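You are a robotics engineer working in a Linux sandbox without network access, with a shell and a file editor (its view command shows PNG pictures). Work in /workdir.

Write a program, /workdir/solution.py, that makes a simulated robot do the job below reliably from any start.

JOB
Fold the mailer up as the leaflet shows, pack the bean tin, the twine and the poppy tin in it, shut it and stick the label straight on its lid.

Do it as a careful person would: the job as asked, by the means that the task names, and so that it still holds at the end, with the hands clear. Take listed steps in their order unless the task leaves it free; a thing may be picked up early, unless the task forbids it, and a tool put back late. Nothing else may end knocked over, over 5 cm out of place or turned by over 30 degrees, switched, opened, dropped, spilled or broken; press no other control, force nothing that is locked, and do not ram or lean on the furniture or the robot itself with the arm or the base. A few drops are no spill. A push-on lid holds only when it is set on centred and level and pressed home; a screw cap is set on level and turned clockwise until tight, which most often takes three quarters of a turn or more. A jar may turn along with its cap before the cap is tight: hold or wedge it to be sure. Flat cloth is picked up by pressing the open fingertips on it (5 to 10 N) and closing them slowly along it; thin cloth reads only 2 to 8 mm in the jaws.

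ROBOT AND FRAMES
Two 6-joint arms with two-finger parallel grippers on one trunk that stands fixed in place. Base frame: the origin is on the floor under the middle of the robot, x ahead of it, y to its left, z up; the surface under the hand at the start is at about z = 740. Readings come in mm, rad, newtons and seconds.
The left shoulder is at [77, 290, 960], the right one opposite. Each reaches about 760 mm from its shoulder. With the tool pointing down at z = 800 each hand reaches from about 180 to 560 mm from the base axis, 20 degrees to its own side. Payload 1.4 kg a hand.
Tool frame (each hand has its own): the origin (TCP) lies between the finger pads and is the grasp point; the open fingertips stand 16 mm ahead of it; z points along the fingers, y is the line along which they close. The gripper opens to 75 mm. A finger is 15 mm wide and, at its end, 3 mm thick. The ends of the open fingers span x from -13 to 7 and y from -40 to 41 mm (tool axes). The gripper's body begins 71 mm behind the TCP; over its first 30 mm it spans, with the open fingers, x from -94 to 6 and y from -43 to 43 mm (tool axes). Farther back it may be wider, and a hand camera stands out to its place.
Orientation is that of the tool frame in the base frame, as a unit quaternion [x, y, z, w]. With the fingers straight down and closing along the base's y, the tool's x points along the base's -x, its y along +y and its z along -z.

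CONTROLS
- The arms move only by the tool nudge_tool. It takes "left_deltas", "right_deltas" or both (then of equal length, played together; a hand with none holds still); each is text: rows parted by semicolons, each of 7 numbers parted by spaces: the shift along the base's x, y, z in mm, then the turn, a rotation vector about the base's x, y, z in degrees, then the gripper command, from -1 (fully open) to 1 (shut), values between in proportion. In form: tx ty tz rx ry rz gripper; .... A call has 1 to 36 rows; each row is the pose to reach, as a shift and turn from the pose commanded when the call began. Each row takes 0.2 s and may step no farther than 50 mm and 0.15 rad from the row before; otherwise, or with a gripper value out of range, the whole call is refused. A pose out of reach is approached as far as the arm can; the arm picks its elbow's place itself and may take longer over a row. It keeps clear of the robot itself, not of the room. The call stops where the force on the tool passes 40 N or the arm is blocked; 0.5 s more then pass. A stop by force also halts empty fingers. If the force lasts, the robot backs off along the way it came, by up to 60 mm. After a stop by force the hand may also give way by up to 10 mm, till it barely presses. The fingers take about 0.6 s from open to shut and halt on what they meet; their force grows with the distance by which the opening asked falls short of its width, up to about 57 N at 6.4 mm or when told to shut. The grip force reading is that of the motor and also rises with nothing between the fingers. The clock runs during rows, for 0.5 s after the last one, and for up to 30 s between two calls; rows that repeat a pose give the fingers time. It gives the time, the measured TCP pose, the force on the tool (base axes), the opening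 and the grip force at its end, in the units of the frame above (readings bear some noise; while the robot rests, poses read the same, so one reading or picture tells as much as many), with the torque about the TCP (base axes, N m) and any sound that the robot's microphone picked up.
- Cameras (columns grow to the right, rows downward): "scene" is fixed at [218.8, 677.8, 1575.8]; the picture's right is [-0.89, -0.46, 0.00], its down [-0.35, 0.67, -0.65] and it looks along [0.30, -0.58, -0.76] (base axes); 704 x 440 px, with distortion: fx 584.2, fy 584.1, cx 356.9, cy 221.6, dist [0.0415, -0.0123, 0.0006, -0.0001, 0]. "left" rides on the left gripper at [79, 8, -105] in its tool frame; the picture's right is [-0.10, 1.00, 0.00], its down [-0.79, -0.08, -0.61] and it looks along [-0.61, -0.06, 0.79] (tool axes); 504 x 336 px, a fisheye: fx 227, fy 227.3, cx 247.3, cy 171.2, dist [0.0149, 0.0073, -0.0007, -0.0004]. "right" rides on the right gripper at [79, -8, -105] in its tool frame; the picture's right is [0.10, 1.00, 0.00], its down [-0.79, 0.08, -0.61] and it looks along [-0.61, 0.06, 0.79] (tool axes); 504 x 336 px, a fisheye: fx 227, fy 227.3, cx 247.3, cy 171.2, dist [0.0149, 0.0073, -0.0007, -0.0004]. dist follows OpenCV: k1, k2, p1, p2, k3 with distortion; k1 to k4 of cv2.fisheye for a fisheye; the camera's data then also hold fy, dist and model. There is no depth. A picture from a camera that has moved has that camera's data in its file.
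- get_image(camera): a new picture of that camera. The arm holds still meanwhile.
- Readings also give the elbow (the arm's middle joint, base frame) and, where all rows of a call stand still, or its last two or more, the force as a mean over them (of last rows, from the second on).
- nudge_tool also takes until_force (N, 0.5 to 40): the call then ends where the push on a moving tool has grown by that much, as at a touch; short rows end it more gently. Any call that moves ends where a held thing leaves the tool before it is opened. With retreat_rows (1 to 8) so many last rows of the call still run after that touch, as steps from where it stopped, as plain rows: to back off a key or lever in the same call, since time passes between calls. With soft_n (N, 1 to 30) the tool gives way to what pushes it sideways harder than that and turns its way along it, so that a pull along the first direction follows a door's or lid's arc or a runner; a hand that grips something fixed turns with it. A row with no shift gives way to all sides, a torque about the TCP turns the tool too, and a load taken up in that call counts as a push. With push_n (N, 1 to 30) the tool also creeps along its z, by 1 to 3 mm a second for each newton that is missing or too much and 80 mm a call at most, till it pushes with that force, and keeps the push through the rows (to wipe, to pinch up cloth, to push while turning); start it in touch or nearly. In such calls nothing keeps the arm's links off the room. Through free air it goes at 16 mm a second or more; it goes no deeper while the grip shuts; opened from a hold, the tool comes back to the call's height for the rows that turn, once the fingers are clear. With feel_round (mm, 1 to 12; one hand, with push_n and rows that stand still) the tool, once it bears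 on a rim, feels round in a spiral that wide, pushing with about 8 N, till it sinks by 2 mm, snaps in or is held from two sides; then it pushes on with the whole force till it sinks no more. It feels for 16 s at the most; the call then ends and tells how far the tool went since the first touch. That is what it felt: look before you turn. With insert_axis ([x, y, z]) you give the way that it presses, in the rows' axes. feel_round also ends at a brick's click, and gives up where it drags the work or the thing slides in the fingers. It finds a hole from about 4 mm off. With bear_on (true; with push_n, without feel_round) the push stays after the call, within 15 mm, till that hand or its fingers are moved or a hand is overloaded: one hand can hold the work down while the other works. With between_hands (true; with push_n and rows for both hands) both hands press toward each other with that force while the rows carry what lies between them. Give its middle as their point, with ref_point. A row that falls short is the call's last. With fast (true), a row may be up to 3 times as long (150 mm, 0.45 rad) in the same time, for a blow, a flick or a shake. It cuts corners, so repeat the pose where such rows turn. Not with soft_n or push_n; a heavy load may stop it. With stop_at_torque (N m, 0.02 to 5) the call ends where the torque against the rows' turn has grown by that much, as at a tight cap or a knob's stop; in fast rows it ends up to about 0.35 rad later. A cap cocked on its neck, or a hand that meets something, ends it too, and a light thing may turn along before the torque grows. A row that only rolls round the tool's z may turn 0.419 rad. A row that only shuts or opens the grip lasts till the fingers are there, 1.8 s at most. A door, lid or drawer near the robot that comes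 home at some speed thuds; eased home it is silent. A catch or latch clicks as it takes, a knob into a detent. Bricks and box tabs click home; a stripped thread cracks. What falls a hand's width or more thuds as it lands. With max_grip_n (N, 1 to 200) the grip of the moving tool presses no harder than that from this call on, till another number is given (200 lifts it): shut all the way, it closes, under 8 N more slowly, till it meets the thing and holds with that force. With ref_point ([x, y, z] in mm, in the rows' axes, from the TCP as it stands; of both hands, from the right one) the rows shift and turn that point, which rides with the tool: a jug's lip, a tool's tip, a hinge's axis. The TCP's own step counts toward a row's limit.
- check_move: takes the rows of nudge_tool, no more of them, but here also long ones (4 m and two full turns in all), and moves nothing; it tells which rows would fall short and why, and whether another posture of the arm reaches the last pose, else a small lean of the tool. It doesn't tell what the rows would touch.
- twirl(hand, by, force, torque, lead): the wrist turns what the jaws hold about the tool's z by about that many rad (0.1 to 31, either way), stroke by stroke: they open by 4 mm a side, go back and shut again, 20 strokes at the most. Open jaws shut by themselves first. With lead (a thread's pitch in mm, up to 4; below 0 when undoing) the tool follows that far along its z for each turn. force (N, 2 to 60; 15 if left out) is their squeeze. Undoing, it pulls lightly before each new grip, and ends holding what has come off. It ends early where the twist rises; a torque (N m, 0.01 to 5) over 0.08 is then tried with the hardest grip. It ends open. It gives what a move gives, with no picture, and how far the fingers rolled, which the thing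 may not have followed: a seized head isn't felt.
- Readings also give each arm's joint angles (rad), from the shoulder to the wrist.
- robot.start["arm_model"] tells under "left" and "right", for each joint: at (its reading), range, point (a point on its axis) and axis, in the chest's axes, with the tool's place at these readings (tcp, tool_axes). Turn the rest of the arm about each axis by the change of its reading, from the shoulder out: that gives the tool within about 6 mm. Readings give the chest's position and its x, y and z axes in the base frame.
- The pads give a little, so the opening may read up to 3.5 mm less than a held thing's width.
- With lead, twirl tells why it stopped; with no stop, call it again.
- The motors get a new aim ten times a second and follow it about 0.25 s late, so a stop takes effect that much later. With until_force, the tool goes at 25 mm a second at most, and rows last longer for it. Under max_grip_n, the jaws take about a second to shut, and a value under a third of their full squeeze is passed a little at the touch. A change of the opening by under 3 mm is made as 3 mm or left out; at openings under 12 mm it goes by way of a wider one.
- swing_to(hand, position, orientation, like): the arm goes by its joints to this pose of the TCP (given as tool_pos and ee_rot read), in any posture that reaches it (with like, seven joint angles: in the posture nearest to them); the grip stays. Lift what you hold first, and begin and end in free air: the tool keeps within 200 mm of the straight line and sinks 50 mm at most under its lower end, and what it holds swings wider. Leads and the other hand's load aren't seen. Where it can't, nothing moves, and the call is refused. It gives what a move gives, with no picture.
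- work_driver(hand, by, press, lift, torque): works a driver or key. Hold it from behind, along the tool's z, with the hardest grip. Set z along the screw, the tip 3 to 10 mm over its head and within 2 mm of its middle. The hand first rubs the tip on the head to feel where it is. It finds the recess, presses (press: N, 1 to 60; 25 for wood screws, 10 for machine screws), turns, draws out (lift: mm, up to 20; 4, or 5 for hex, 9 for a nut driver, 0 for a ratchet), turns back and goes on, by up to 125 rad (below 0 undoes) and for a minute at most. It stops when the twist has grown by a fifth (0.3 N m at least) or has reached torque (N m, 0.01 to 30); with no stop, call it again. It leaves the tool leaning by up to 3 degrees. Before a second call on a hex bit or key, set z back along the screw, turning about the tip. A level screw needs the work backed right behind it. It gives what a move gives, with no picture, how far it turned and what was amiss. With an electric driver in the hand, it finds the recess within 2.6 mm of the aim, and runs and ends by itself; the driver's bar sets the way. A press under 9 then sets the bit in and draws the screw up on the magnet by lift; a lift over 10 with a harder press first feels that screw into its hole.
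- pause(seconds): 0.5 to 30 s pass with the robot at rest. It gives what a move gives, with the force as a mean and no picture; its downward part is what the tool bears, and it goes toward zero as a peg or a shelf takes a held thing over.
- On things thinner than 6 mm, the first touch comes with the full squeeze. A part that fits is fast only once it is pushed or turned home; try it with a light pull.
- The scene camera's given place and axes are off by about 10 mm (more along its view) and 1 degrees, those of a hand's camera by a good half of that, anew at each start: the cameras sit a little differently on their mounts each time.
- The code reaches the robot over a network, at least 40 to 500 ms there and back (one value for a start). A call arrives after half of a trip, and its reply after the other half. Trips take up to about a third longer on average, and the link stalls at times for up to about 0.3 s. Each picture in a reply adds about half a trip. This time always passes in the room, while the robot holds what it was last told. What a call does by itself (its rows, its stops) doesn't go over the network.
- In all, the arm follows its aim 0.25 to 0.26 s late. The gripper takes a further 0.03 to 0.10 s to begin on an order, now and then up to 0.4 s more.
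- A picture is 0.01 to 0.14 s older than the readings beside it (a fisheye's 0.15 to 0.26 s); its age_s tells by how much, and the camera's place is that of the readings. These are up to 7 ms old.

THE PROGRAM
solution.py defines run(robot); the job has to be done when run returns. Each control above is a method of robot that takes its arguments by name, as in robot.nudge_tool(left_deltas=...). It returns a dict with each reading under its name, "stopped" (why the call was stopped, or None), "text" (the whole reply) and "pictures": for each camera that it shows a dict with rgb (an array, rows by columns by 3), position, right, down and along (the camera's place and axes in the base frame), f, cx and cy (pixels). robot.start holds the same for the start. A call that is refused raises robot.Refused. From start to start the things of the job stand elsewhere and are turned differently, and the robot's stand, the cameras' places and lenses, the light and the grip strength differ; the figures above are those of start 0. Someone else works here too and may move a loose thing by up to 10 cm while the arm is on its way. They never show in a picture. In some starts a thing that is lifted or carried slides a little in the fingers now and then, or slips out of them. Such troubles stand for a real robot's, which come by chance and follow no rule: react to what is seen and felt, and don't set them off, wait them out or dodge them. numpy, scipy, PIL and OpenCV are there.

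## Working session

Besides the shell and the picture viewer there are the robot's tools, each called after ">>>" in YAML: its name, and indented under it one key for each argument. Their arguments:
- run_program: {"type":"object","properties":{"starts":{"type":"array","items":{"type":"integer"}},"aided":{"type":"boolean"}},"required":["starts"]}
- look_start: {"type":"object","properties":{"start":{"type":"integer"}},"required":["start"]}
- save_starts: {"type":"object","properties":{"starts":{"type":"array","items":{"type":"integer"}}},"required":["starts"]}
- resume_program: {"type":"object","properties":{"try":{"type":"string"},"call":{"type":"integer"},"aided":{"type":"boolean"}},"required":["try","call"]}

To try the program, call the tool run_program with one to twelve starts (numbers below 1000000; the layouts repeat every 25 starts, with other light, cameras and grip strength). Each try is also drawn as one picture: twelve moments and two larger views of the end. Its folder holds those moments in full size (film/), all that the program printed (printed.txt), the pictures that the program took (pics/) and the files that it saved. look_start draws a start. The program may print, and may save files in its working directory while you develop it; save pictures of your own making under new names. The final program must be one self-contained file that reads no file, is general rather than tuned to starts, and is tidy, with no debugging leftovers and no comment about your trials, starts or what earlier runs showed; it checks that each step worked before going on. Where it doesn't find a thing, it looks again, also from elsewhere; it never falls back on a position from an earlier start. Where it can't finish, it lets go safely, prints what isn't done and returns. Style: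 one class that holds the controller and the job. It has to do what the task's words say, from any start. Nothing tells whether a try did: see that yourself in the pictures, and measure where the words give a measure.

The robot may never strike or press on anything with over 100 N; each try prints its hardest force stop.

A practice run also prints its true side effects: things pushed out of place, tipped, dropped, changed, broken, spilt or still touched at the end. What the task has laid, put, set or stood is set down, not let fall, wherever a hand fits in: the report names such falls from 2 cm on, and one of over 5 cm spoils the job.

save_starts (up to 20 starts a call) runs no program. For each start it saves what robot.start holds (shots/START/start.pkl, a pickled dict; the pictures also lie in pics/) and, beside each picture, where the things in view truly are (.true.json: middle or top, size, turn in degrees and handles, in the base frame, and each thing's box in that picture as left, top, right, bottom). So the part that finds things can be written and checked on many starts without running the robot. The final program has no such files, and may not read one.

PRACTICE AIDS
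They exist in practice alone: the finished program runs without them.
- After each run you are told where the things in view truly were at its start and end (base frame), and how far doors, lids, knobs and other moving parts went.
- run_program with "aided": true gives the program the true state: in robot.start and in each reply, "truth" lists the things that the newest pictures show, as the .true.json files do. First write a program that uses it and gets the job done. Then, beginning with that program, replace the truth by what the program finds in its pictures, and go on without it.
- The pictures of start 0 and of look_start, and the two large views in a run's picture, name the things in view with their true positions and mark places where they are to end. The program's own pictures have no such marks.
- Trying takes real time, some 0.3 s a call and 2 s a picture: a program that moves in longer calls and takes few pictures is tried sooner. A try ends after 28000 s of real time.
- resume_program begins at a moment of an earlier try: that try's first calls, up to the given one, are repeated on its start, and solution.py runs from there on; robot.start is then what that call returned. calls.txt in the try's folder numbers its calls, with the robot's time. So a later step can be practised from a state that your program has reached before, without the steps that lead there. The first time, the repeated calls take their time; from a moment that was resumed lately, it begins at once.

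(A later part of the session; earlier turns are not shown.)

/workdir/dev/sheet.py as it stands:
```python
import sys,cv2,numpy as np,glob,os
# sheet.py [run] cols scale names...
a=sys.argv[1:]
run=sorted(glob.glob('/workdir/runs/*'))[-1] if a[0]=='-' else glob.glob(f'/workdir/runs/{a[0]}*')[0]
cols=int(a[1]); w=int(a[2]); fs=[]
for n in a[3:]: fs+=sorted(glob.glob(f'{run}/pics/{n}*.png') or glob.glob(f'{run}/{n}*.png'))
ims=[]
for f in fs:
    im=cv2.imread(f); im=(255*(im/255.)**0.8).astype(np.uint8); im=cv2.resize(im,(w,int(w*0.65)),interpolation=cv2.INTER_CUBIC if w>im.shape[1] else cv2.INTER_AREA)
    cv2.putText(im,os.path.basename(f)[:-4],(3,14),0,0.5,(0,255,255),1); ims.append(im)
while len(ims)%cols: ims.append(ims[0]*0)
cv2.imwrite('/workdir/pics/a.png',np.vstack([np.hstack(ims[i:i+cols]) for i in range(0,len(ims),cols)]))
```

>>> resume_program:
  try: "053_start1"
  call: 332
  aided: true

```text
start 1: the program ran to its end; ended at 885 s after 18 calls; force stops 0; side effects: none; picture: runs/054_start1/film.png
truly, at the start (base frame, mm): mailer middle [372.0, -52.0, 741.0], turned -90.0 degrees; bean tin middle [578.0, -306.0, 748.0], turned -135.0 degrees; mailer inside top [376.0, -52.0, 743.0], turned -90.0 degrees; twine middle [727.0, -370.0, 749.0], turned 165.0 degrees; poppy tin middle [491.0, -406.0, 748.0], turned 135.0 degrees; label middle [456.0, 309.0, 815.0], turned -59.0 degrees; mailer left front ear middle [276.0, 71.0, 741.0], turned to -0.0 degrees (shut 90.0, open 0.0); mailer front wall middle [275.0, -52.0, 741.0], turned to 0.0 degrees (shut 90.0, open 0.0); mailer left outer wall middle [373.0, 83.0, 741.0], turned to 0.0 degrees (shut 90.0, open 0.0); mailer left wall top middle [373.0, 123.0, 741.0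], turned to 0.0 degrees (shut 90.0, open 0.0); mailer left inner wall middle [373.0, 162.0, 741.0], turned to 0.0 degrees (shut 90.0, open 0.0); mailer left back ear middle [469.0, 70.0, 741.0], turned to 0.0 degrees (shut 90.0, open 0.0); mailer right front ear middle [275.0, -175.0, 741.0], turned to -0.0 degrees (shut 90.0, open 0.0); mailer back wall middle [470.0, -53.0, 741.0], turned to -0.0 degrees (shut 90.0, open 0.0); mailer right outer wall middle [372.0, -187.0, 741.0], turned to 0.0 degrees (shut 90.0, open 0.0); mailer right wall top middle [372.0, -227.0, 741.0], turned to 0.0 degrees (shut 90.0, open 0.0)
truly, at the end (base frame, mm): twine middle [347.0, -52.0, 752.0], turned 160.0 degrees; label middle [456.0, 309.0, 815.0], turned -59.0 degrees; mailer right wall top middle [373.0, -154.0, 815.0], turned to 82.3 degrees (shut 90.0, open 0.0); label feeder middle [488.0, 328.0, 777.0], turned -59.0 degrees; mailer right outer wall middle [373.0, -157.0, 778.0], turned to 89.7 degrees (shut 90.0, open 0.0); mailer right lid wing middle [373.0, -141.0, 794.0], turned to 100.6 degrees (shut 90.0, open 0.0); mailer left wall top middle [384.0, 36.0, 815.0], turned to 82.0 degrees (shut 90.0, open 0.0); mailer left outer wall middle [384.0, 40.0, 778.0], turned to 89.7 degrees (shut 90.0, open 0.0); mailer left lid wing middle [382.0, 23.0, 794.0], turned to 100.5 degrees (shut 90.0, open 0.0); mailer lid middle [381.0, -59.0, 821.0], turned to 83.9 degrees (shut 90.0, open 0.0); mailer tuck flap middle [321.0, -55.0, 795.0], turned to 94.9 degrees (shut 90.0, open 0.0); mailer front wall middle [317.0, -55.0, 778.0], turned to 89.2 degrees (shut 90.0, open 0.0); scrap tray middle [525.0, 490.0, 752.0], turned -90.0 degrees; new foam ring middle [365.0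, 600.0, 754.0], turned 0.0 degrees
truly, parts that move: mailer left front ear turns from 90 (shut) to 0 (open) degrees: -0 at the start, -0 to 89.6 on the way, 89.6 at the end; mailer front wall turns from 90 (shut) to 0 (open) degrees: 0 at the start, 0 to 89.9 on the way, 89.2 at the end; mailer left outer wall turns from 90 (shut) to 0 (open) degrees: 0 at the start, 0 to 89.7 on the way, 89.7 at the end; mailer left wall top turns from 90 (shut) to 0 (open) degrees: 0 at the start, 0 to 82 on the way, 82 at the end; mailer left inner wall turns from 90 (shut) to 0 (open) degrees: 0 at the start, 0 to 97.4 on the way, 97.4 at the end; mailer left back ear turns from 90 (shut) to 0 (open) degrees: 0 at the start, 0 to 0 on the way, 0 at the end; mailer right front ear turns from 90 (shut) to 0 (open) degrees: -0 at the start, -0 to -0 on the way, -0 at the end; mailer back wall turns from 90 (shut) to 0 (open) degrees: -0 at the start, -0 to 91 on the way, 89.7 at the end
```

```bash
cd /workdir; cat $(ls -d runs/* | tail -1)/dbg.txt | cut -c1-400 | head -50; python dev/sheet.py - 2 600 '*'
```

```text
337 857s (66, 1.5) l at [-26.   9. 112.] err [1. 9. 0.] F [ 8. -6.  2.] op 0  (378, -59, 741, -3, 0)
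338 859s (75, 2.5) l at [-33.   8.  89.] err [-2.  8. -9.] F [2. 0. 4.] op 0 lid=81 tuckflap=97 
339 861s (82, 3) l at [-34.   8.  86.] err [ 0.  8. -0.] F [ 4. -3. 11.] op 0  
340 863s (89, 4) l at [-33.   8.  85.] err [ 2.  8. 10.] F [ 2. -1. 16.] op 0 lid=83 (379, -59, 741, -3, 0)
341 865s (89, 8) l at [-33.   8.  84.] err [2. 8. 9.] F [ 0.  2. 19.] op 0 tuckflap=95 
342 867s (89, 14) l at [-35.  10.  81.] err [-0. 10.  6.] F [ 1. -1. 25.] op 0  
343 870s off l at [-14.  -0. 134.] err [-0. -0. -2.] F [-8.  9. -3.] op 0  
345 877s later l at [-32. 201. 202.] err [-2.  1.  2.] F [ 5. -2.  1.] op 0  
MARK pressed call 345
{'name': 'label', 'centre': [456.0, 309.0, 815.0], 'size': [110.0, 91.0, 0.0], 'yaw': -59.0, 'tilt': 0, 'foot_top_z': [814.0, 816.0]} {'name': 'label feeder', 'centre': [488.0, 328.0, 777.0], 'size': [120.0, 118.0, 75.0], 'yaw': -59.0, 'tilt': 0, 'foot_top_z': [740.0, 815.0]}
```

View /workdir/pics/a.png

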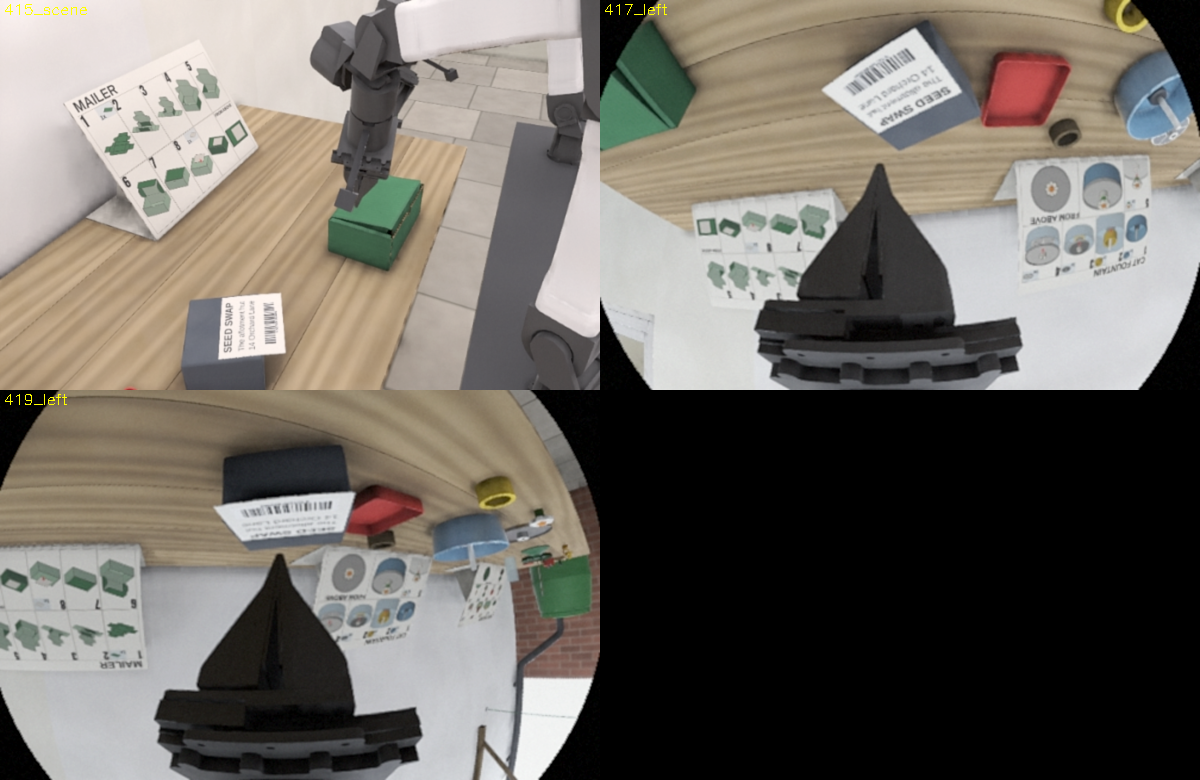

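```bash
cd /workdir; ls; ls dev
```

```text
dev
pics
runs
shots
solution.py
start0
box.py
cal_004_start1_left.pkl
cal_004_start1_right.pkl
chk.py
core.py
ctl.py
d1.py
dry.py
e10.py
e11.py
e12.py
e13.py
e2.py
e3.py
e4.py
e5.py
e6.py
e7.py
e8.py
e9.py
fit_004_start1.pkl
fits.pkl
flat.py
geo.py
kin.py
m.sh
mk.sh
mosaic.npy
ops.py
p1.py
plan.py
sheet.py
t1.py
t10.py
t11.py
t2.py
t3.py
t4.py
t5.py
t6.py
t7.py
t8.py
t9.py
```

```bash
cd /workdir/dev; cat core.py ctl.py geo.py box.py
```

```text
import numpy as np, cv2, time, pickle, json
from scipy.spatial.transform import Rotation as Rot
np.set_printoptions(precision=1,suppress=True,linewidth=160)
HANDS=('left','right')
SIDE={'left':1,'right':-1}
QLO=np.array([-2.583,-1.536,0.035,-1.536,0.035,-2.059]); QHI=np.array([3.019,2.059,3.054,1.536,3.107,2.059])
def unit(v):
    v=np.asarray(v,float); return v/np.linalg.norm(v)
def rv(v): return Rot.from_rotvec(v).as_matrix()
def rx(a): c,s=np.cos(a),np.sin(a); return np.array([[1,0,0],[0,c,-s],[0,s,c]])
def ry(a): c,s=np.cos(a),np.sin(a); return np.array([[c,0,s],[0,1,0],[-s,0,c]])
def rz(a): c,s=np.cos(a),np.sin(a); return np.array([[c,-s,0],[s,c,0],[0,0,1]])
def logr(R): return Rot.from_matrix(R).as_rotvec()
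D=np.radians
TOOL0=np.array([[0,0,1.],[0,1,0],[-1,0,0]])
L1=264.; L2=np.hypot(245,60); A2=np.arctan2(60,245); L3=74.; L4=166.4; OFF=44.
def fk(h,q,full=False):
    s=SIDE[h]; R1=rz(-s*q[0]); p1=np.array([60.2,300.*s,960]); p2=p1+R1@[20,0,0]
    R2=R1@ry(q[1]); p3=p2+R2@[0,0,L1]
    R3=R2@ry(q[2]-np.pi/2); p4=p3+R3@[245,0,60]
    R4=R3@ry(q[3]); w=p4+R4@[L3,0,0]
    R5=R4@rz(s*(q[4]-np.pi/2)); R=R5@rx(-s*q[5])@TOOL0
    p=w+R@[OFF,0,L4]
    if full: return p,R,np.array([p1,p2,p3,p4,w,w]),np.array([[0,0,-s],R1[:,1],R1[:,1],R1[:,1],s*R4[:,2],-s*R5[:,0]])
    return p,R
def ik(h,p,R):
    """joint angles and margin to the limits (rad; below 0: out of reach)"""
    s=SIDE[h]; w=p-R@[OFF,0,L4]-[60.2,300.*s,960]
    yaw=np.arctan2(w[1],w[0]); Rl=rz(-yaw)@R; z=Rl[:,2]
    b=np.arcsin(np.clip(z[1],-1,1)); phi=np.arctan2(-z[2],z[0])
    M=(ry(phi)@rz(b)).T@Rl@TOOL0.T; roll=np.arctan2(M[2,1],M[1,1])
    r=np.hypot(w[0],w[1])-20-L3*np.cos(phi); hh=w[2]+L3*np.sin(phi); d=np.hypot(r,hh)
    c=(d*d-L1*L1-L2*L2)/(2*L1*L2); over=(L1+L2-d)/100
    e=np.arccos(np.clip(c,-1,1))
    q2=np.arctan2(r,hh)-np.arctan2(L2*np.sin(e),L1+L2*np.cos(e)); q3=e+A2
    q=np.array([-s*yaw,q2,q3,phi-q2-q3+np.pi/2,np.pi/2+s*b,-s*roll])
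    return q,min((q-QLO).min(),(QHI-q).min(),over)
def frame(z,y=None,x=None):
    z=unit(z)
    if y is not None:
        x=unit(np.cross(y,z)); y=np.cross(z,x)
    else:
        y=unit(np.cross(z,x)); x=np.cross(y,z)
    return np.column_stack([x,y,z])
CAMP={'left':np.array([79,8,-105.]),'right':np.array([79,-8,-105.])}
def camR(h):
    s=SIDE[h]; return frame([-0.607,-0.0615*s,0.792],x=[-0.1*s,0.995,0])
def project(pic,P,R=None,t=None):
    if R is None: R=np.column_stack([pic['right'],pic['down'],pic['along']]); t=np.array(pic['position'])
    X=(np.asarray(P,float)-t)@R; k=pic['dist']
    if pic['model']=='fisheye':
        r=np.hypot(X[...,0],X[...,1])+1e-9; th=np.arctan2(r,X[...,2]); t2=th*th
        s=th*(1+t2*(k[0]+t2*(k[1]+t2*(k[2]+t2*k[3]))))/r; x=X[...,0]*s; y=X[...,1]*s
    else:
        z=np.maximum(X[...,2],1e-6); a=X[...,0]/z; b=X[...,1]/z; r2=np.minimum(a*a+b*b,2); s=1+r2*(k[0]+r2*(k[1]+r2*k[4]))
        x=a*s+2*k[2]*a*b+k[3]*(r2+2*a*a); y=b*s+k[2]*(r2+2*b*b)+2*k[3]*a*b
    return np.stack([pic['cx']+pic['f']*x,pic['cy']+pic['fy']*y],-1)
def rays(pic,uv):
    uv=np.asarray(uv,float); x=(uv[...,0]-pic['cx'])/pic['f']; y=(uv[...,1]-pic['cy'])/pic['fy']; k=pic['dist']
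    if pic['model']=='fisheye':
        td=np.hypot(x,y)+1e-9; th=td.copy()
        for _ in range(6):
            t2=th*th; th=td/(1+t2*(k[0]+t2*(k[1]+t2*(k[2]+t2*k[3]))))
        s=np.sin(th)/td; return np.stack([x*s,y*s,np.cos(th)],-1)
    a,b=x.copy(),y.copy()
    for _ in range(6):
        r2=a*a+b*b; s=1+r2*(k[0]+r2*(k[1]+r2*k[4]))
        a,b=(x-2*k[2]*a*b-k[3]*(r2+2*a*a))/s,(y-k[2]*(r2+2*b*b)-2*k[3]*a*b)/s
    v=np.stack([a,b,np.ones_like(a)],-1); return v/np.linalg.norm(v,axis=-1,keepdims=True)
def campose(pic):
    R=np.column_stack([pic['right'],pic['down'],pic['along']]); u,_,v=np.linalg.svd(R)
    return u@v,np.array(pic['position'],float)
def q6(r,h): return np.array(r[h+'_joint angles'])[[0,1,3,4,5,6]]
def pose(r,h): return np.array(r[h+'_tool_pos'],float),Rot.from_quat(r[h+'_ee_rot']).as_matrix()
class Dev:
    def __init__(s,robot):
        s.robot=robot; s.r=robot.start; s.log=[]; s.moves=[]; s.truth={}
        s.cmd={h:pose(s.r,h) for h in HANDS}; s.g={h:1-2*s.r[h+'_opening']/75 for h in HANDS}
        s.note(s.r)
    def note(s,r):
        for t in r.get('truth',[]): s.truth[t['name']]=t
    def pic(s,cam,tag=''):
        r=s.robot.get_image(camera=cam); s.note(r); p=r['pictures'][cam]
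        s.log.append(dict(cam=cam,tag=tag,pic=p,r={k:v for k,v in s.r.items() if k not in('pictures',)},truth=r.get('truth'),cmd=dict(s.cmd),nm=len(s.moves)))
        return p
    def save(s): pickle.dump(s.log,open('log.pkl','wb')); pickle.dump(s.moves,open('moves.pkl','wb'))
    def go(s,h,p,R=None,g=None,step=40,rstep=0.13,hold=0,**kw):
        p0,R0=s.cmd[h]; p=np.array(p,float); R=R0 if R is None else R
        if g is not None: s.g[h]=g
        d=p-p0; w=logr(R@R0.T)
        n=int(max(np.linalg.norm(d)/step,np.linalg.norm(w)/rstep))+1
        if n>36-hold:
            s.go(h,p0+d/2,rv(w/2)@R0,g,step,rstep,**kw); return s.go(h,p,R,g,step,rstep,hold,**kw)
        m=min(ik(h,p0+d*k/n,rv(w*k/n)@R0)[1] for k in range(1,n+1))
        if m<0: print('unreachable',h,p,m)
        ks=list(range(1,n+1))+[n]*hold
        rows=';'.join(' '.join('%.2f'%v for v in [*(d*k/n),*np.degrees(w*k/n),np.clip(s.g[h],-1,1)]) for k in ks)
        s.r=s.robot.nudge_tool(**{h+'_deltas':rows},**kw); s.cmd[h]=(p,R)
        ex=[l for l in s.r['text'].split('\n') if not l.startswith(('time','left_','right_','chest','left joints','right joints'))]
        if ex or s.r['stopped']: print('   >>',s.r['stopped'],ex)
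        return s.r
    def rows(s,h,poses,g=None):
        p0,R0=s.cmd[h]
        return ';'.join(' '.join('%.2f'%v for v in [*(p-p0),*np.degrees(logr(R@R0.T)),np.clip(s.g[h],-1,1)]) for p,R in poses)
    def goq(s,h,q,hold=1,n=None,g=None,**kw):
        if g is not None: s.g[h]=g
        q0,_=ik(h,*s.cmd[h])
        if n is None:
            P=[fk(h,q0+(q-q0)*k/20) for k in range(21)]
            n=int(20*max(max(np.linalg.norm(a[0]-b[0])/45,np.linalg.norm(logr(a[1]@b[1].T))/0.14) for a,b in zip(P,P[1:])))+1
        if n+hold>36:
            s.goq(h,(q+q0)/2,0); return s.goq(h,q,hold)
        P=[fk(h,q0+(q-q0)*k/n) for k in list(range(1,n+1))+[n]*hold]
        s.r=s.robot.nudge_tool(**{h+'_deltas':s.rows(h,P)},**kw); s.cmd[h]=P[-1]
        ex=[l for l in s.r['text'].split('\n') if not l.startswith(('time','left_','right_','chest','left joints','right joints','stops so'))]
        if ex or s.r['stopped']: print('   >>',s.r['stopped'],ex)
        s.moves.append((h,q,q6(s.r,h),s.r[h+'_force'],s.r[h+'_moment']))
        return s.r
    def swing(s,h,p,R):
        q,m=ik(h,np.array(p,float),R)
        if m<0: print('unreachable',h,p,m); return None
        try: s.r=s.robot.swing_to(hand=h,position=[float(v) for v in p],orientation=[float(v) for v in Rot.from_matrix(R).as_quat()],like=[float(v) for v in np.insert(q,2,0)])
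        except s.robot.Refused as e:
            print('refused',e); return None
        s.cmd[h]=(np.array(p,float),R); return s.r
    def err(s,h):
        p,R=pose(s.r,h); return p-s.cmd[h][0],np.degrees(logr(R@s.cmd[h][1].T))
def aim(h,p,tilt=0,roll=0,side=0):
    """tool frame leaning outward by tilt, rolled by roll"""
    yaw=np.arctan2(p[1]-300*SIDE[h],p[0]-60)
    return rz(yaw)@ry(D(90-tilt))@rz(D(side))@rx(D(roll))@TOOL0
def watchdog(sec):
    import threading, os, _thread
    def stop():
        _thread.interrupt_main(); time.sleep(30); os._exit(1)
    t=threading.Timer(sec,stop); t.daemon=True; t.start(); return t
def dbg(*a):
    with open('dbg.txt','a') as f: print(*a,file=f)
PLAY=np.array([9,29,20,18,17,18])*1e-3; BIAS=np.array([0,-4,-2,0,0,0])*1e-3
KP=np.array([80,80,80,10,10,10.])
TIP=np.array([-3,0,16.])
def grav(h,q):
    p,R,P,A=fk(h,q,True)
    com=np.array([(P[1]+P[2])/2,(P[2]+P[3])/2,(P[3]+P[4])/2,P[4]+R[:,2]*20,P[4]+R[:,2]*80+R[:,0]*5]); m=np.array([1.47,0.98,0.47,0.40,0.7])
    tau=np.zeros(6)
    for j in range(1,6):
        d=m[j-1:]@(com[j-1:]-P[j])/1000; tau[j]=-9.81*(A[j,0]*d[1]-A[j,1]*d[0])
    return tau
class Ctl(Dev):
    def __init__(s,robot,cal):
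        super().__init__(robot); s.x=cal; s.lead={h:np.zeros(6) for h in HANDS}; s.q={h:q6(s.r,h) for h in HANDS}; s.F={h:np.zeros(6) for h in HANDS}
        s.want={h:s.model(h,s.q[h],s.lead[h]) for h in HANDS}; s.n=0; s.band={h:np.array([BIAS-PLAY,BIAS+PLAY]) for h in HANDS}
    def __getstate__(s): return {k:v for k,v in s.__dict__.items() if k not in('robot','log')}
    def cant(s,h,p,m):
        dbg('unreachable',h,p,m)
        if m<-0.15 and hasattr(s,'robot'): raise RuntimeError('unreachable')
    def keep(s):
        import os
        os.makedirs('st',exist_ok=True); pickle.dump(s.__getstate__(),open(f'st/{s.n}.pkl','wb'))
    def mark(s,name):
        dbg('MARK',name,'call',s.n); pickle.dump(s.__getstate__(),open(f'state_{s.n}.pkl','wb'))
    def pic(s,cam,tag=''):
        s.n+=1; p=super().pic(cam,tag); s.log[-1]['true']={h:s.now(h) for h in HANDS}; s.log[-1]['n']=s.n; return p
    def model(s,h,q,dirn):
        x=s.x[h]; tau=grav(h,q)
        p,R=fk(h,q+x[:6]+x[12:18]*tau+x[18:24]*dirn+x[24:30]*np.tanh(tau/0.1)+x[36:42]*(q-[0,.5,1.5,1,1.57,0]))
        Rb=rv(x[33:36]); b=np.array([60,300*SIDE[h],900]); R=Rb@R
        return Rb@(p-b)+b+x[30:33]+R@TIP,R
    def now(s,h):
        q=ik(h,*pose(s.r,h))[0]; return s.model(h,q,np.tanh((ik(h,*s.cmd[h])[0]-q)/0.008))
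    def solve(s,h,p,R,dirn):
        pn,Rn=p-R@TIP,R
        for _ in range(3):
            q,m=ik(h,pn,Rn); pt,Rt=s.model(h,q,dirn); dR=R@Rt.T; pn=pn+(p-R@TIP)-(pt-Rt@TIP); Rn=dR@Rn
        return ik(h,pn,Rn)
    def slack(s,h):
        lo,hi=s.band[h]; return (lo+hi)/2+s.lead[h]*(hi-lo)/2
    def anchor(s,h,turn=False):
        p,R=s.now(h); R=R if turn else s.want[h][1]; s.want[h]=(p,R); s.q[h]=s.solve(h,p,R,s.lead[h])[0]
    def play(s,plan,**kw):
        """plan: hand -> list of (q, grip, force)"""
        n=max(len(v) for v in plan.values()); poses={}
        for h,W in plan.items():
            W=W+[W[-1]]*(n-len(W)); out=[]
            for q,g,F in W:
                s.lead[h]=np.clip(s.lead[h]+(q-s.q[h])/0.002,-1,1); s.q[h]=q
                p,R,P,A=fk(h,q,True); tau=np.cross(A,(p+R@TIP-P)/1000)@F[:3]+A@F[3:]
                out.append((fk(h,np.clip(q+s.slack(h)+tau/KP,QLO+.01,QHI-.01)),g))
            poses[h]=out; s.F[h]=W[-1][2]
        fine={h:[] for h in poses}; last={h:s.cmd[h] for h in poses}
        for k in range(n):
            m=int(max(max(np.linalg.norm(poses[h][k][0][0]-last[h][0])/48,np.linalg.norm(logr(poses[h][k][0][1]@last[h][1].T))/0.145) for h in poses))+1
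            for h in poses:
                (p,R),g=poses[h][k]; p0,R0=last[h]; w=logr(R@R0.T)
                fine[h]+=[((p0+(p-p0)*i/m,rv(w*i/m)@R0),g) for i in range(1,m+1)]; last[h]=(p,R)
        n=len(fine[h])
        for a in range(0,n,36):
            args={}
            for h in fine:
                p0,R0=s.cmd[h]
                args[h+'_deltas']=';'.join(' '.join('%.2f'%v for v in [*(p-p0),*np.degrees(logr(R@R0.T)),g]) for (p,R),g in fine[h][a:a+36])
                s.cmd[h],s.g[h]=fine[h][a:a+36][-1]
            s.r=s.robot.nudge_tool(**args,**kw); s.n+=1; s.note(s.r)
            ex=[l for l in s.r['text'].split('\n') if not l.startswith(('time','left_','right_','chest','left joints','right joints','stops so'))]
            if ex or s.r['stopped']: dbg('   >>',s.robot.n,ex)
            if s.r['stopped'] or 'out of reach' in s.r['text']:
                if not s.r['stopped']: s.lost=getattr(s,'lost',set())|set(fine)
                for h in fine:
                    s.cmd[h]=pose(s.r,h); s.q[h]=q6(s.r,h); s.lead[h]*=0; s.want[h]=s.now(h); s.F[h]=np.zeros(6)
                s.keep(); return False
        s.keep(); return True
    def track(s,h,way,step=10,rstep=0.1):
        """way: list of dict(p,R,g,F); straight lines between"""
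        out=[]; p0,R0=s.want[h]; g=s.g[h]; F0=s.F[h]; q0=s.q[h]; lead=s.lead[h].copy()
        for w in way:
            p=np.array(w.get('p',p0),float); R=w.get('R',R0); g=w.get('g',g); F=np.r_[w.get('F',F0),0,0,0][:6]; d=logr(R@R0.T)
            n=max(int(max(np.linalg.norm(p-p0)/w.get('step',step),np.linalg.norm(d)/rstep))+1,w.get('n',1))
            for k in range(1,n+1):
                q,m=s.solve(h,p0+(p-p0)*k/n,rv(d*k/n)@R0,lead)
                if m<0: s.cant(h,p,m)
                lead=np.clip(lead+(q-q0)/0.002,-1,1); q0=q
                out.append((q,g,F0+(F-F0)*k/n))
            p0,R0,F0=p,R,F
        s.want[h]=(p0,R0); return out
    def joint(s,h,p,R,g=None):
        p=np.array(p,float); q,m=s.solve(h,p,R,np.zeros(6)); q0=s.q[h]; g=s.g[h] if g is None else g
        if m<0: s.cant(h,p,m)
        P=[fk(h,q0+(q-q0)*k/10) for k in range(11)]
        n=int(10*max(max(np.linalg.norm(a[0]-b[0])/40,np.linalg.norm(logr(a[1]@b[1].T))/0.12) for a,b in zip(P,P[1:])))+1
        s.want[h]=(p,R); return [(q0+(q-q0)*k/n,g,np.zeros(6)) for k in list(range(1,n+1))]
    def to(s,h,p,R,g=None): return s.play({h:s.joint(h,p,R,g)})
    def do(s,h,*way,**kw):
        st={k:kw.pop(k) for k in('step','rstep') if k in kw}; return s.play({h:s.track(h,way,**st)},**kw)
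    def rep(s,h,tag=''):
        p,R=s.now(h); dbg(s.n,tag,h,'at',p,'err',p-s.want[h][0],np.degrees(logr(R@s.want[h][1].T)),'F',s.r[h+'_force'],'op',s.r[h+'_opening'])
    def angles(s,*names):
        T={t['name']:t for t in s.r.get('truth',[])}
        m=T.get('mailer')
        dbg('      ',{k.replace('mailer ',''):t['now'] for k,t in T.items() if 'now' in t and abs(t['now'])>0.9},m and (m['centre'],m['yaw'],m['tilt']))
def resume(robot,path):
    s=Ctl.__new__(Ctl); s.__dict__.update(pickle.load(open(path,'rb'))); s.robot=robot; s.log=[]; s.r=robot.start; return s
NAT=np.diag([-1.,1,-1])
def lean(dx=0,dy=0,roll=0): return rv(D([dy,-dx,0]))@rz(D(roll))@NAT
def rect(x0,x1,y0,y1): return [(x0,y0),(x1,y0),(x1,y1),(x0,y1)]
def sym(half): return half+[(x,-y) for x,y in half[::-1]]
# name: parent, hinge point, hinge axis, outline
PANELS={'base':(None,None,None,rect(-61.3,61.3,-98.9,98.9)),
 'front':('base',(-61.3,0),(0,1),sym([(-61.3,95.2),(-134.3,95.2),(-134.3,10.6),(-126.8,7.3),(-123.8,.1)])),
 'back':('base',(61.3,0),(0,-1),rect(61.3,134.2,-95.2,95.2)),
 'lid':('back',(134.2,0),(0,-1),rect(134.2,253.7,-87.2,87.2)),
 'tuck':('lid',(253.7,0),(0,-1),sym([(253.7,83),(305,82.3),(315.5,78),(319.7,68)]))}
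for s_,n_ in((1,'L'),(-1,'R')):
    m_=lambda pts:[(x,s_*y) for x,y in pts]
    ear_=[(65,95.2),(65,150),(67.5,153.3),(118,153),(131,128),(133,95.2)]
    PANELS['fear'+n_]=('front',(0,s_*95.2),(s_,0),m_([(-x,y) for x,y in ear_]))
    PANELS['bear'+n_]=('back',(0,s_*95.2),(s_,0),m_(ear_))
    PANELS['wing'+n_]=('lid',(0,s_*87.2),(s_,0),m_([(137,87.2),(143,110),(160,132.5),(187,150.6),(223,150.6),(245,87.2)]))
    PANELS['outer'+n_]=('base',(0,s_*98.9),(s_,0),m_(rect(-62,62,98.9,171.8)))
    PANELS['top'+n_]=('outer'+n_,(0,s_*171.8),(s_,0),m_(rect(-58.7,58.7,171.8,178.5)))
    PANELS['inner'+n_]=('top'+n_,(0,s_*178.5),(s_,0),m_([(-58.5,178.5),(58.5,178.5),(56,249),(-56,249)]))
def frames(ang):
    F={}
    for n,(par,pt,ax,_) in PANELS.items():
        if par is None: F[n]=(np.eye(3),np.zeros(3)); continue
        R0,t0=F[par]; Rh=rv(np.r_[ax,0]*D(ang.get(n,0))); p=np.r_[pt,0.]
        F[n]=(R0@Rh,t0+R0@(p-Rh@p))
    return F
OTHER={'left':'right','right':'left'}
def own(v): return v if np.ndim(v)==2 else lean(v[0],-v[1],v[2])
class Counter:
    def __init__(s,robot,n): s.robot=robot; s.n=n; s.Refused=robot.Refused; s.start=robot.start
    def __getattr__(s,k):
        f=getattr(s.robot,k)
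        def g(**kw):
            s.n+=1; return f(**kw)
        return g
class Box(Ctl):
    def keep(s):
        s.calls=s.robot.n; pickle.dump(s.__getstate__(),open(f'state_{s.calls}.pkl','wb'))
    def mark(s,name):
        s.calls=s.robot.n; dbg('MARK',name,'call',s.calls); pickle.dump(s.__getstate__(),open(f'state_{name}.pkl','wb'))
    def locate(s):
        T=s.truth; m=T['mailer']; s.c=np.array([m['centre'][0],m['centre'][1],741.5]); s.B=rz(D(m['yaw']+90)); 
    def way(s,h,at=None,lean_=None,gap=None,push=None,off=0,twist=(0,0,0),**kw):
        k=SIDE[h]; w=dict(kw)
        if lean_ is not None: s.lean[h]=lean_
        M=np.diag([1.,k,1]); w['R']=s.B@M@own(s.lean[h])@M
        if at is not None: w['p']=s.c+s.B@(np.array(at,float)*[1,k,1])-w['R'][:,1]*k*off
        if gap is not None: w['g']=1-2*gap/75
        if push is not None: w['F']=np.r_[s.B@M@push,k*s.B@M@twist]
        return w
    def mv(s,h,*steps,**kw):
        return s.do(h,*[s.way(h,**st) for st in steps],**kw)
    def fly(s,h,at,lean_,gap=None,off=0):
        if h in getattr(s,'lost',()):
            s.lost.discard(h); s.swing(h,*pose(s.r,h)); dbg('resync',h)
        w=s.way(h,at,lean_,gap,off=off); return s.to(h,w['p'],w['R'],w.get('g'))
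    def firm(s,h,*steps,limit=5,gain=0.7,tag=None):
        """each step in a call of its own; the lag left over is turned into extra push for the next"""
        for st in steps:
            p,R,P,A=fk(h,s.q[h],True); J=np.cross(A,(p+R@TIP-P)/1000); C=J.T@(J/KP[:,None])
            e=s.want[h][0]-s.now(h)[0]; e*=max(0,1-2/(np.linalg.norm(e)+1e-9))
            F=s.F[h][:3]+gain*np.linalg.solve(C+np.eye(3)*1e-3,e/1000); F=np.r_[F*min(1,limit/(np.linalg.norm(F)+1e-9)),0,0,0]
            w=s.way(h,**st); w.setdefault('F',F); s.F[h]=w['F']; ok=s.do(h,w)
            if tag: s.say('%s ff%s'%(tag,np.round(s.B.T@w['F'][:3]*[1,SIDE[h],1],1)),h)
    def where(s,h):
        p,R=s.now(h); return s.B.T@(p-s.c)*[1,SIDE[h],1]
    def rise(s,h,z):
        p,R=s.want[h]; s.do(h,dict(F=[0,0,0]),dict(p=[p[0],p[1],s.c[2]+z],step=25))
    def note(s,r):
        T=r.get('truth',[]); m={t['name']:t for t in T}
        for w,kids in(('back',('lid','left back ear','right back ear')),('front',('left front ear','right front ear'))):
            for k in kids:
                t=m.get('mailer '+k)
                if t and 'mailer %s wall'%w not in m and hasattr(s,'B'):
                    if k=='lid': v=s.B.T@(t['pivot']-s.c)-[61.3,0,0]
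                    else: v=s.B.T@t['axis']; v=v*np.sign(v[2]+1e-6)*[1 if w=='back' else -1,1,1]
                    if v[2]>0.1: m['mailer %s wall'%w]=u=dict(name='mailer %s wall'%w,now=np.degrees(np.arctan2(v[2],v[0]))); T.append(u)
        s.clicks=getattr(s,'clicks',0)+r.get('text','').count('click'); super().note(r)
    def say(s,tag,h=None):
        m={t['name']:t for t in s.r.get('truth',[])}
        a={k.replace('mailer ','').replace('left ','L').replace('right ','R').replace('wall','').replace('front ear','fe').replace('back ear','be').replace(' ',''):round(t['now']) for k,t in sorted(m.items()) if 'now' in t}
        old=s.__dict__.setdefault('said',{}); a={k:v for k,v in a.items() if abs(v-old.get(k,0))>1.5}; old.update(a)
        b=m.get('mailer'); f=''; b=b and (*map(int,b['centre']),int(b['yaw']+90),b['tilt']); same=b==old.get('box'); old['box']=b
        if h: f='%s at %s err %s F %s op %.0f'%(h[0],np.round(s.where(h)),np.round(s.B.T@(s.now(h)[0]-s.want[h][0])*[1,SIDE[h],1]),np.round(s.r[h+'_force']),s.r[h+'_opening'])
        dbg(s.robot.n,'%.0fs'%s.r['time'],tag,f,' '.join('%s=%d'%kv for kv in a.items()),'' if same else b)
        if b and b[4]>40: raise RuntimeError('tipped')
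    def upright(s,h,at,ahead=12,roll=0):
        k=SIDE[h]; p=s.c+s.B@[at[0],k*at[1],0]; u=s.B.T@unit([p[0]-60,p[1]-300*k,0])
        for t in range(0,40,2):
            v=(ahead+t*u[0],-k*t*u[1],roll); R=s.B@lean(v[0],-k*v[1],k*roll)
            if ik(h,p-R@TIP-[0,0,35],R)[1]>0.1: break
        return v
    def hold(s,h,at,lean_=None,force=11,gap=0,z=60):
        lean_=lean_ or s.upright(h,at)
        s.fly(h,(*at,z),lean_,gap); s.mv(h,S((*at,12),step=20),S((*at,3),step=4),S(push=(0,0,-force),n=3))
def S(at=None,lean_=None,**kw): return dict(at=at,lean_=lean_,**kw)
def on(name,ang,x,y,n=0):
    R,t=frames(ang)[name]; return R@[x,y,n]+t
def begin(robot,state=None,cal='004_start1'):
    if state is None:
        d=Box(Counter(robot,0),{h:pickle.load(open(f'/workdir/dev/cal_{cal}_{h}.pkl','rb')) for h in HANDS}); d.lean={h:(0,0,0) for h in HANDS}; d.locate()
    else:
        import glob
        run,name=state.split('/'); d=Box.__new__(Box); d.__dict__.update(pickle.load(open(glob.glob(f'/workdir/runs/{run}_*/state_{name}.pkl')[0],'rb')))
        d.robot=Counter(robot,d.calls); d.log=[]; d.r=robot.start
    return d
```

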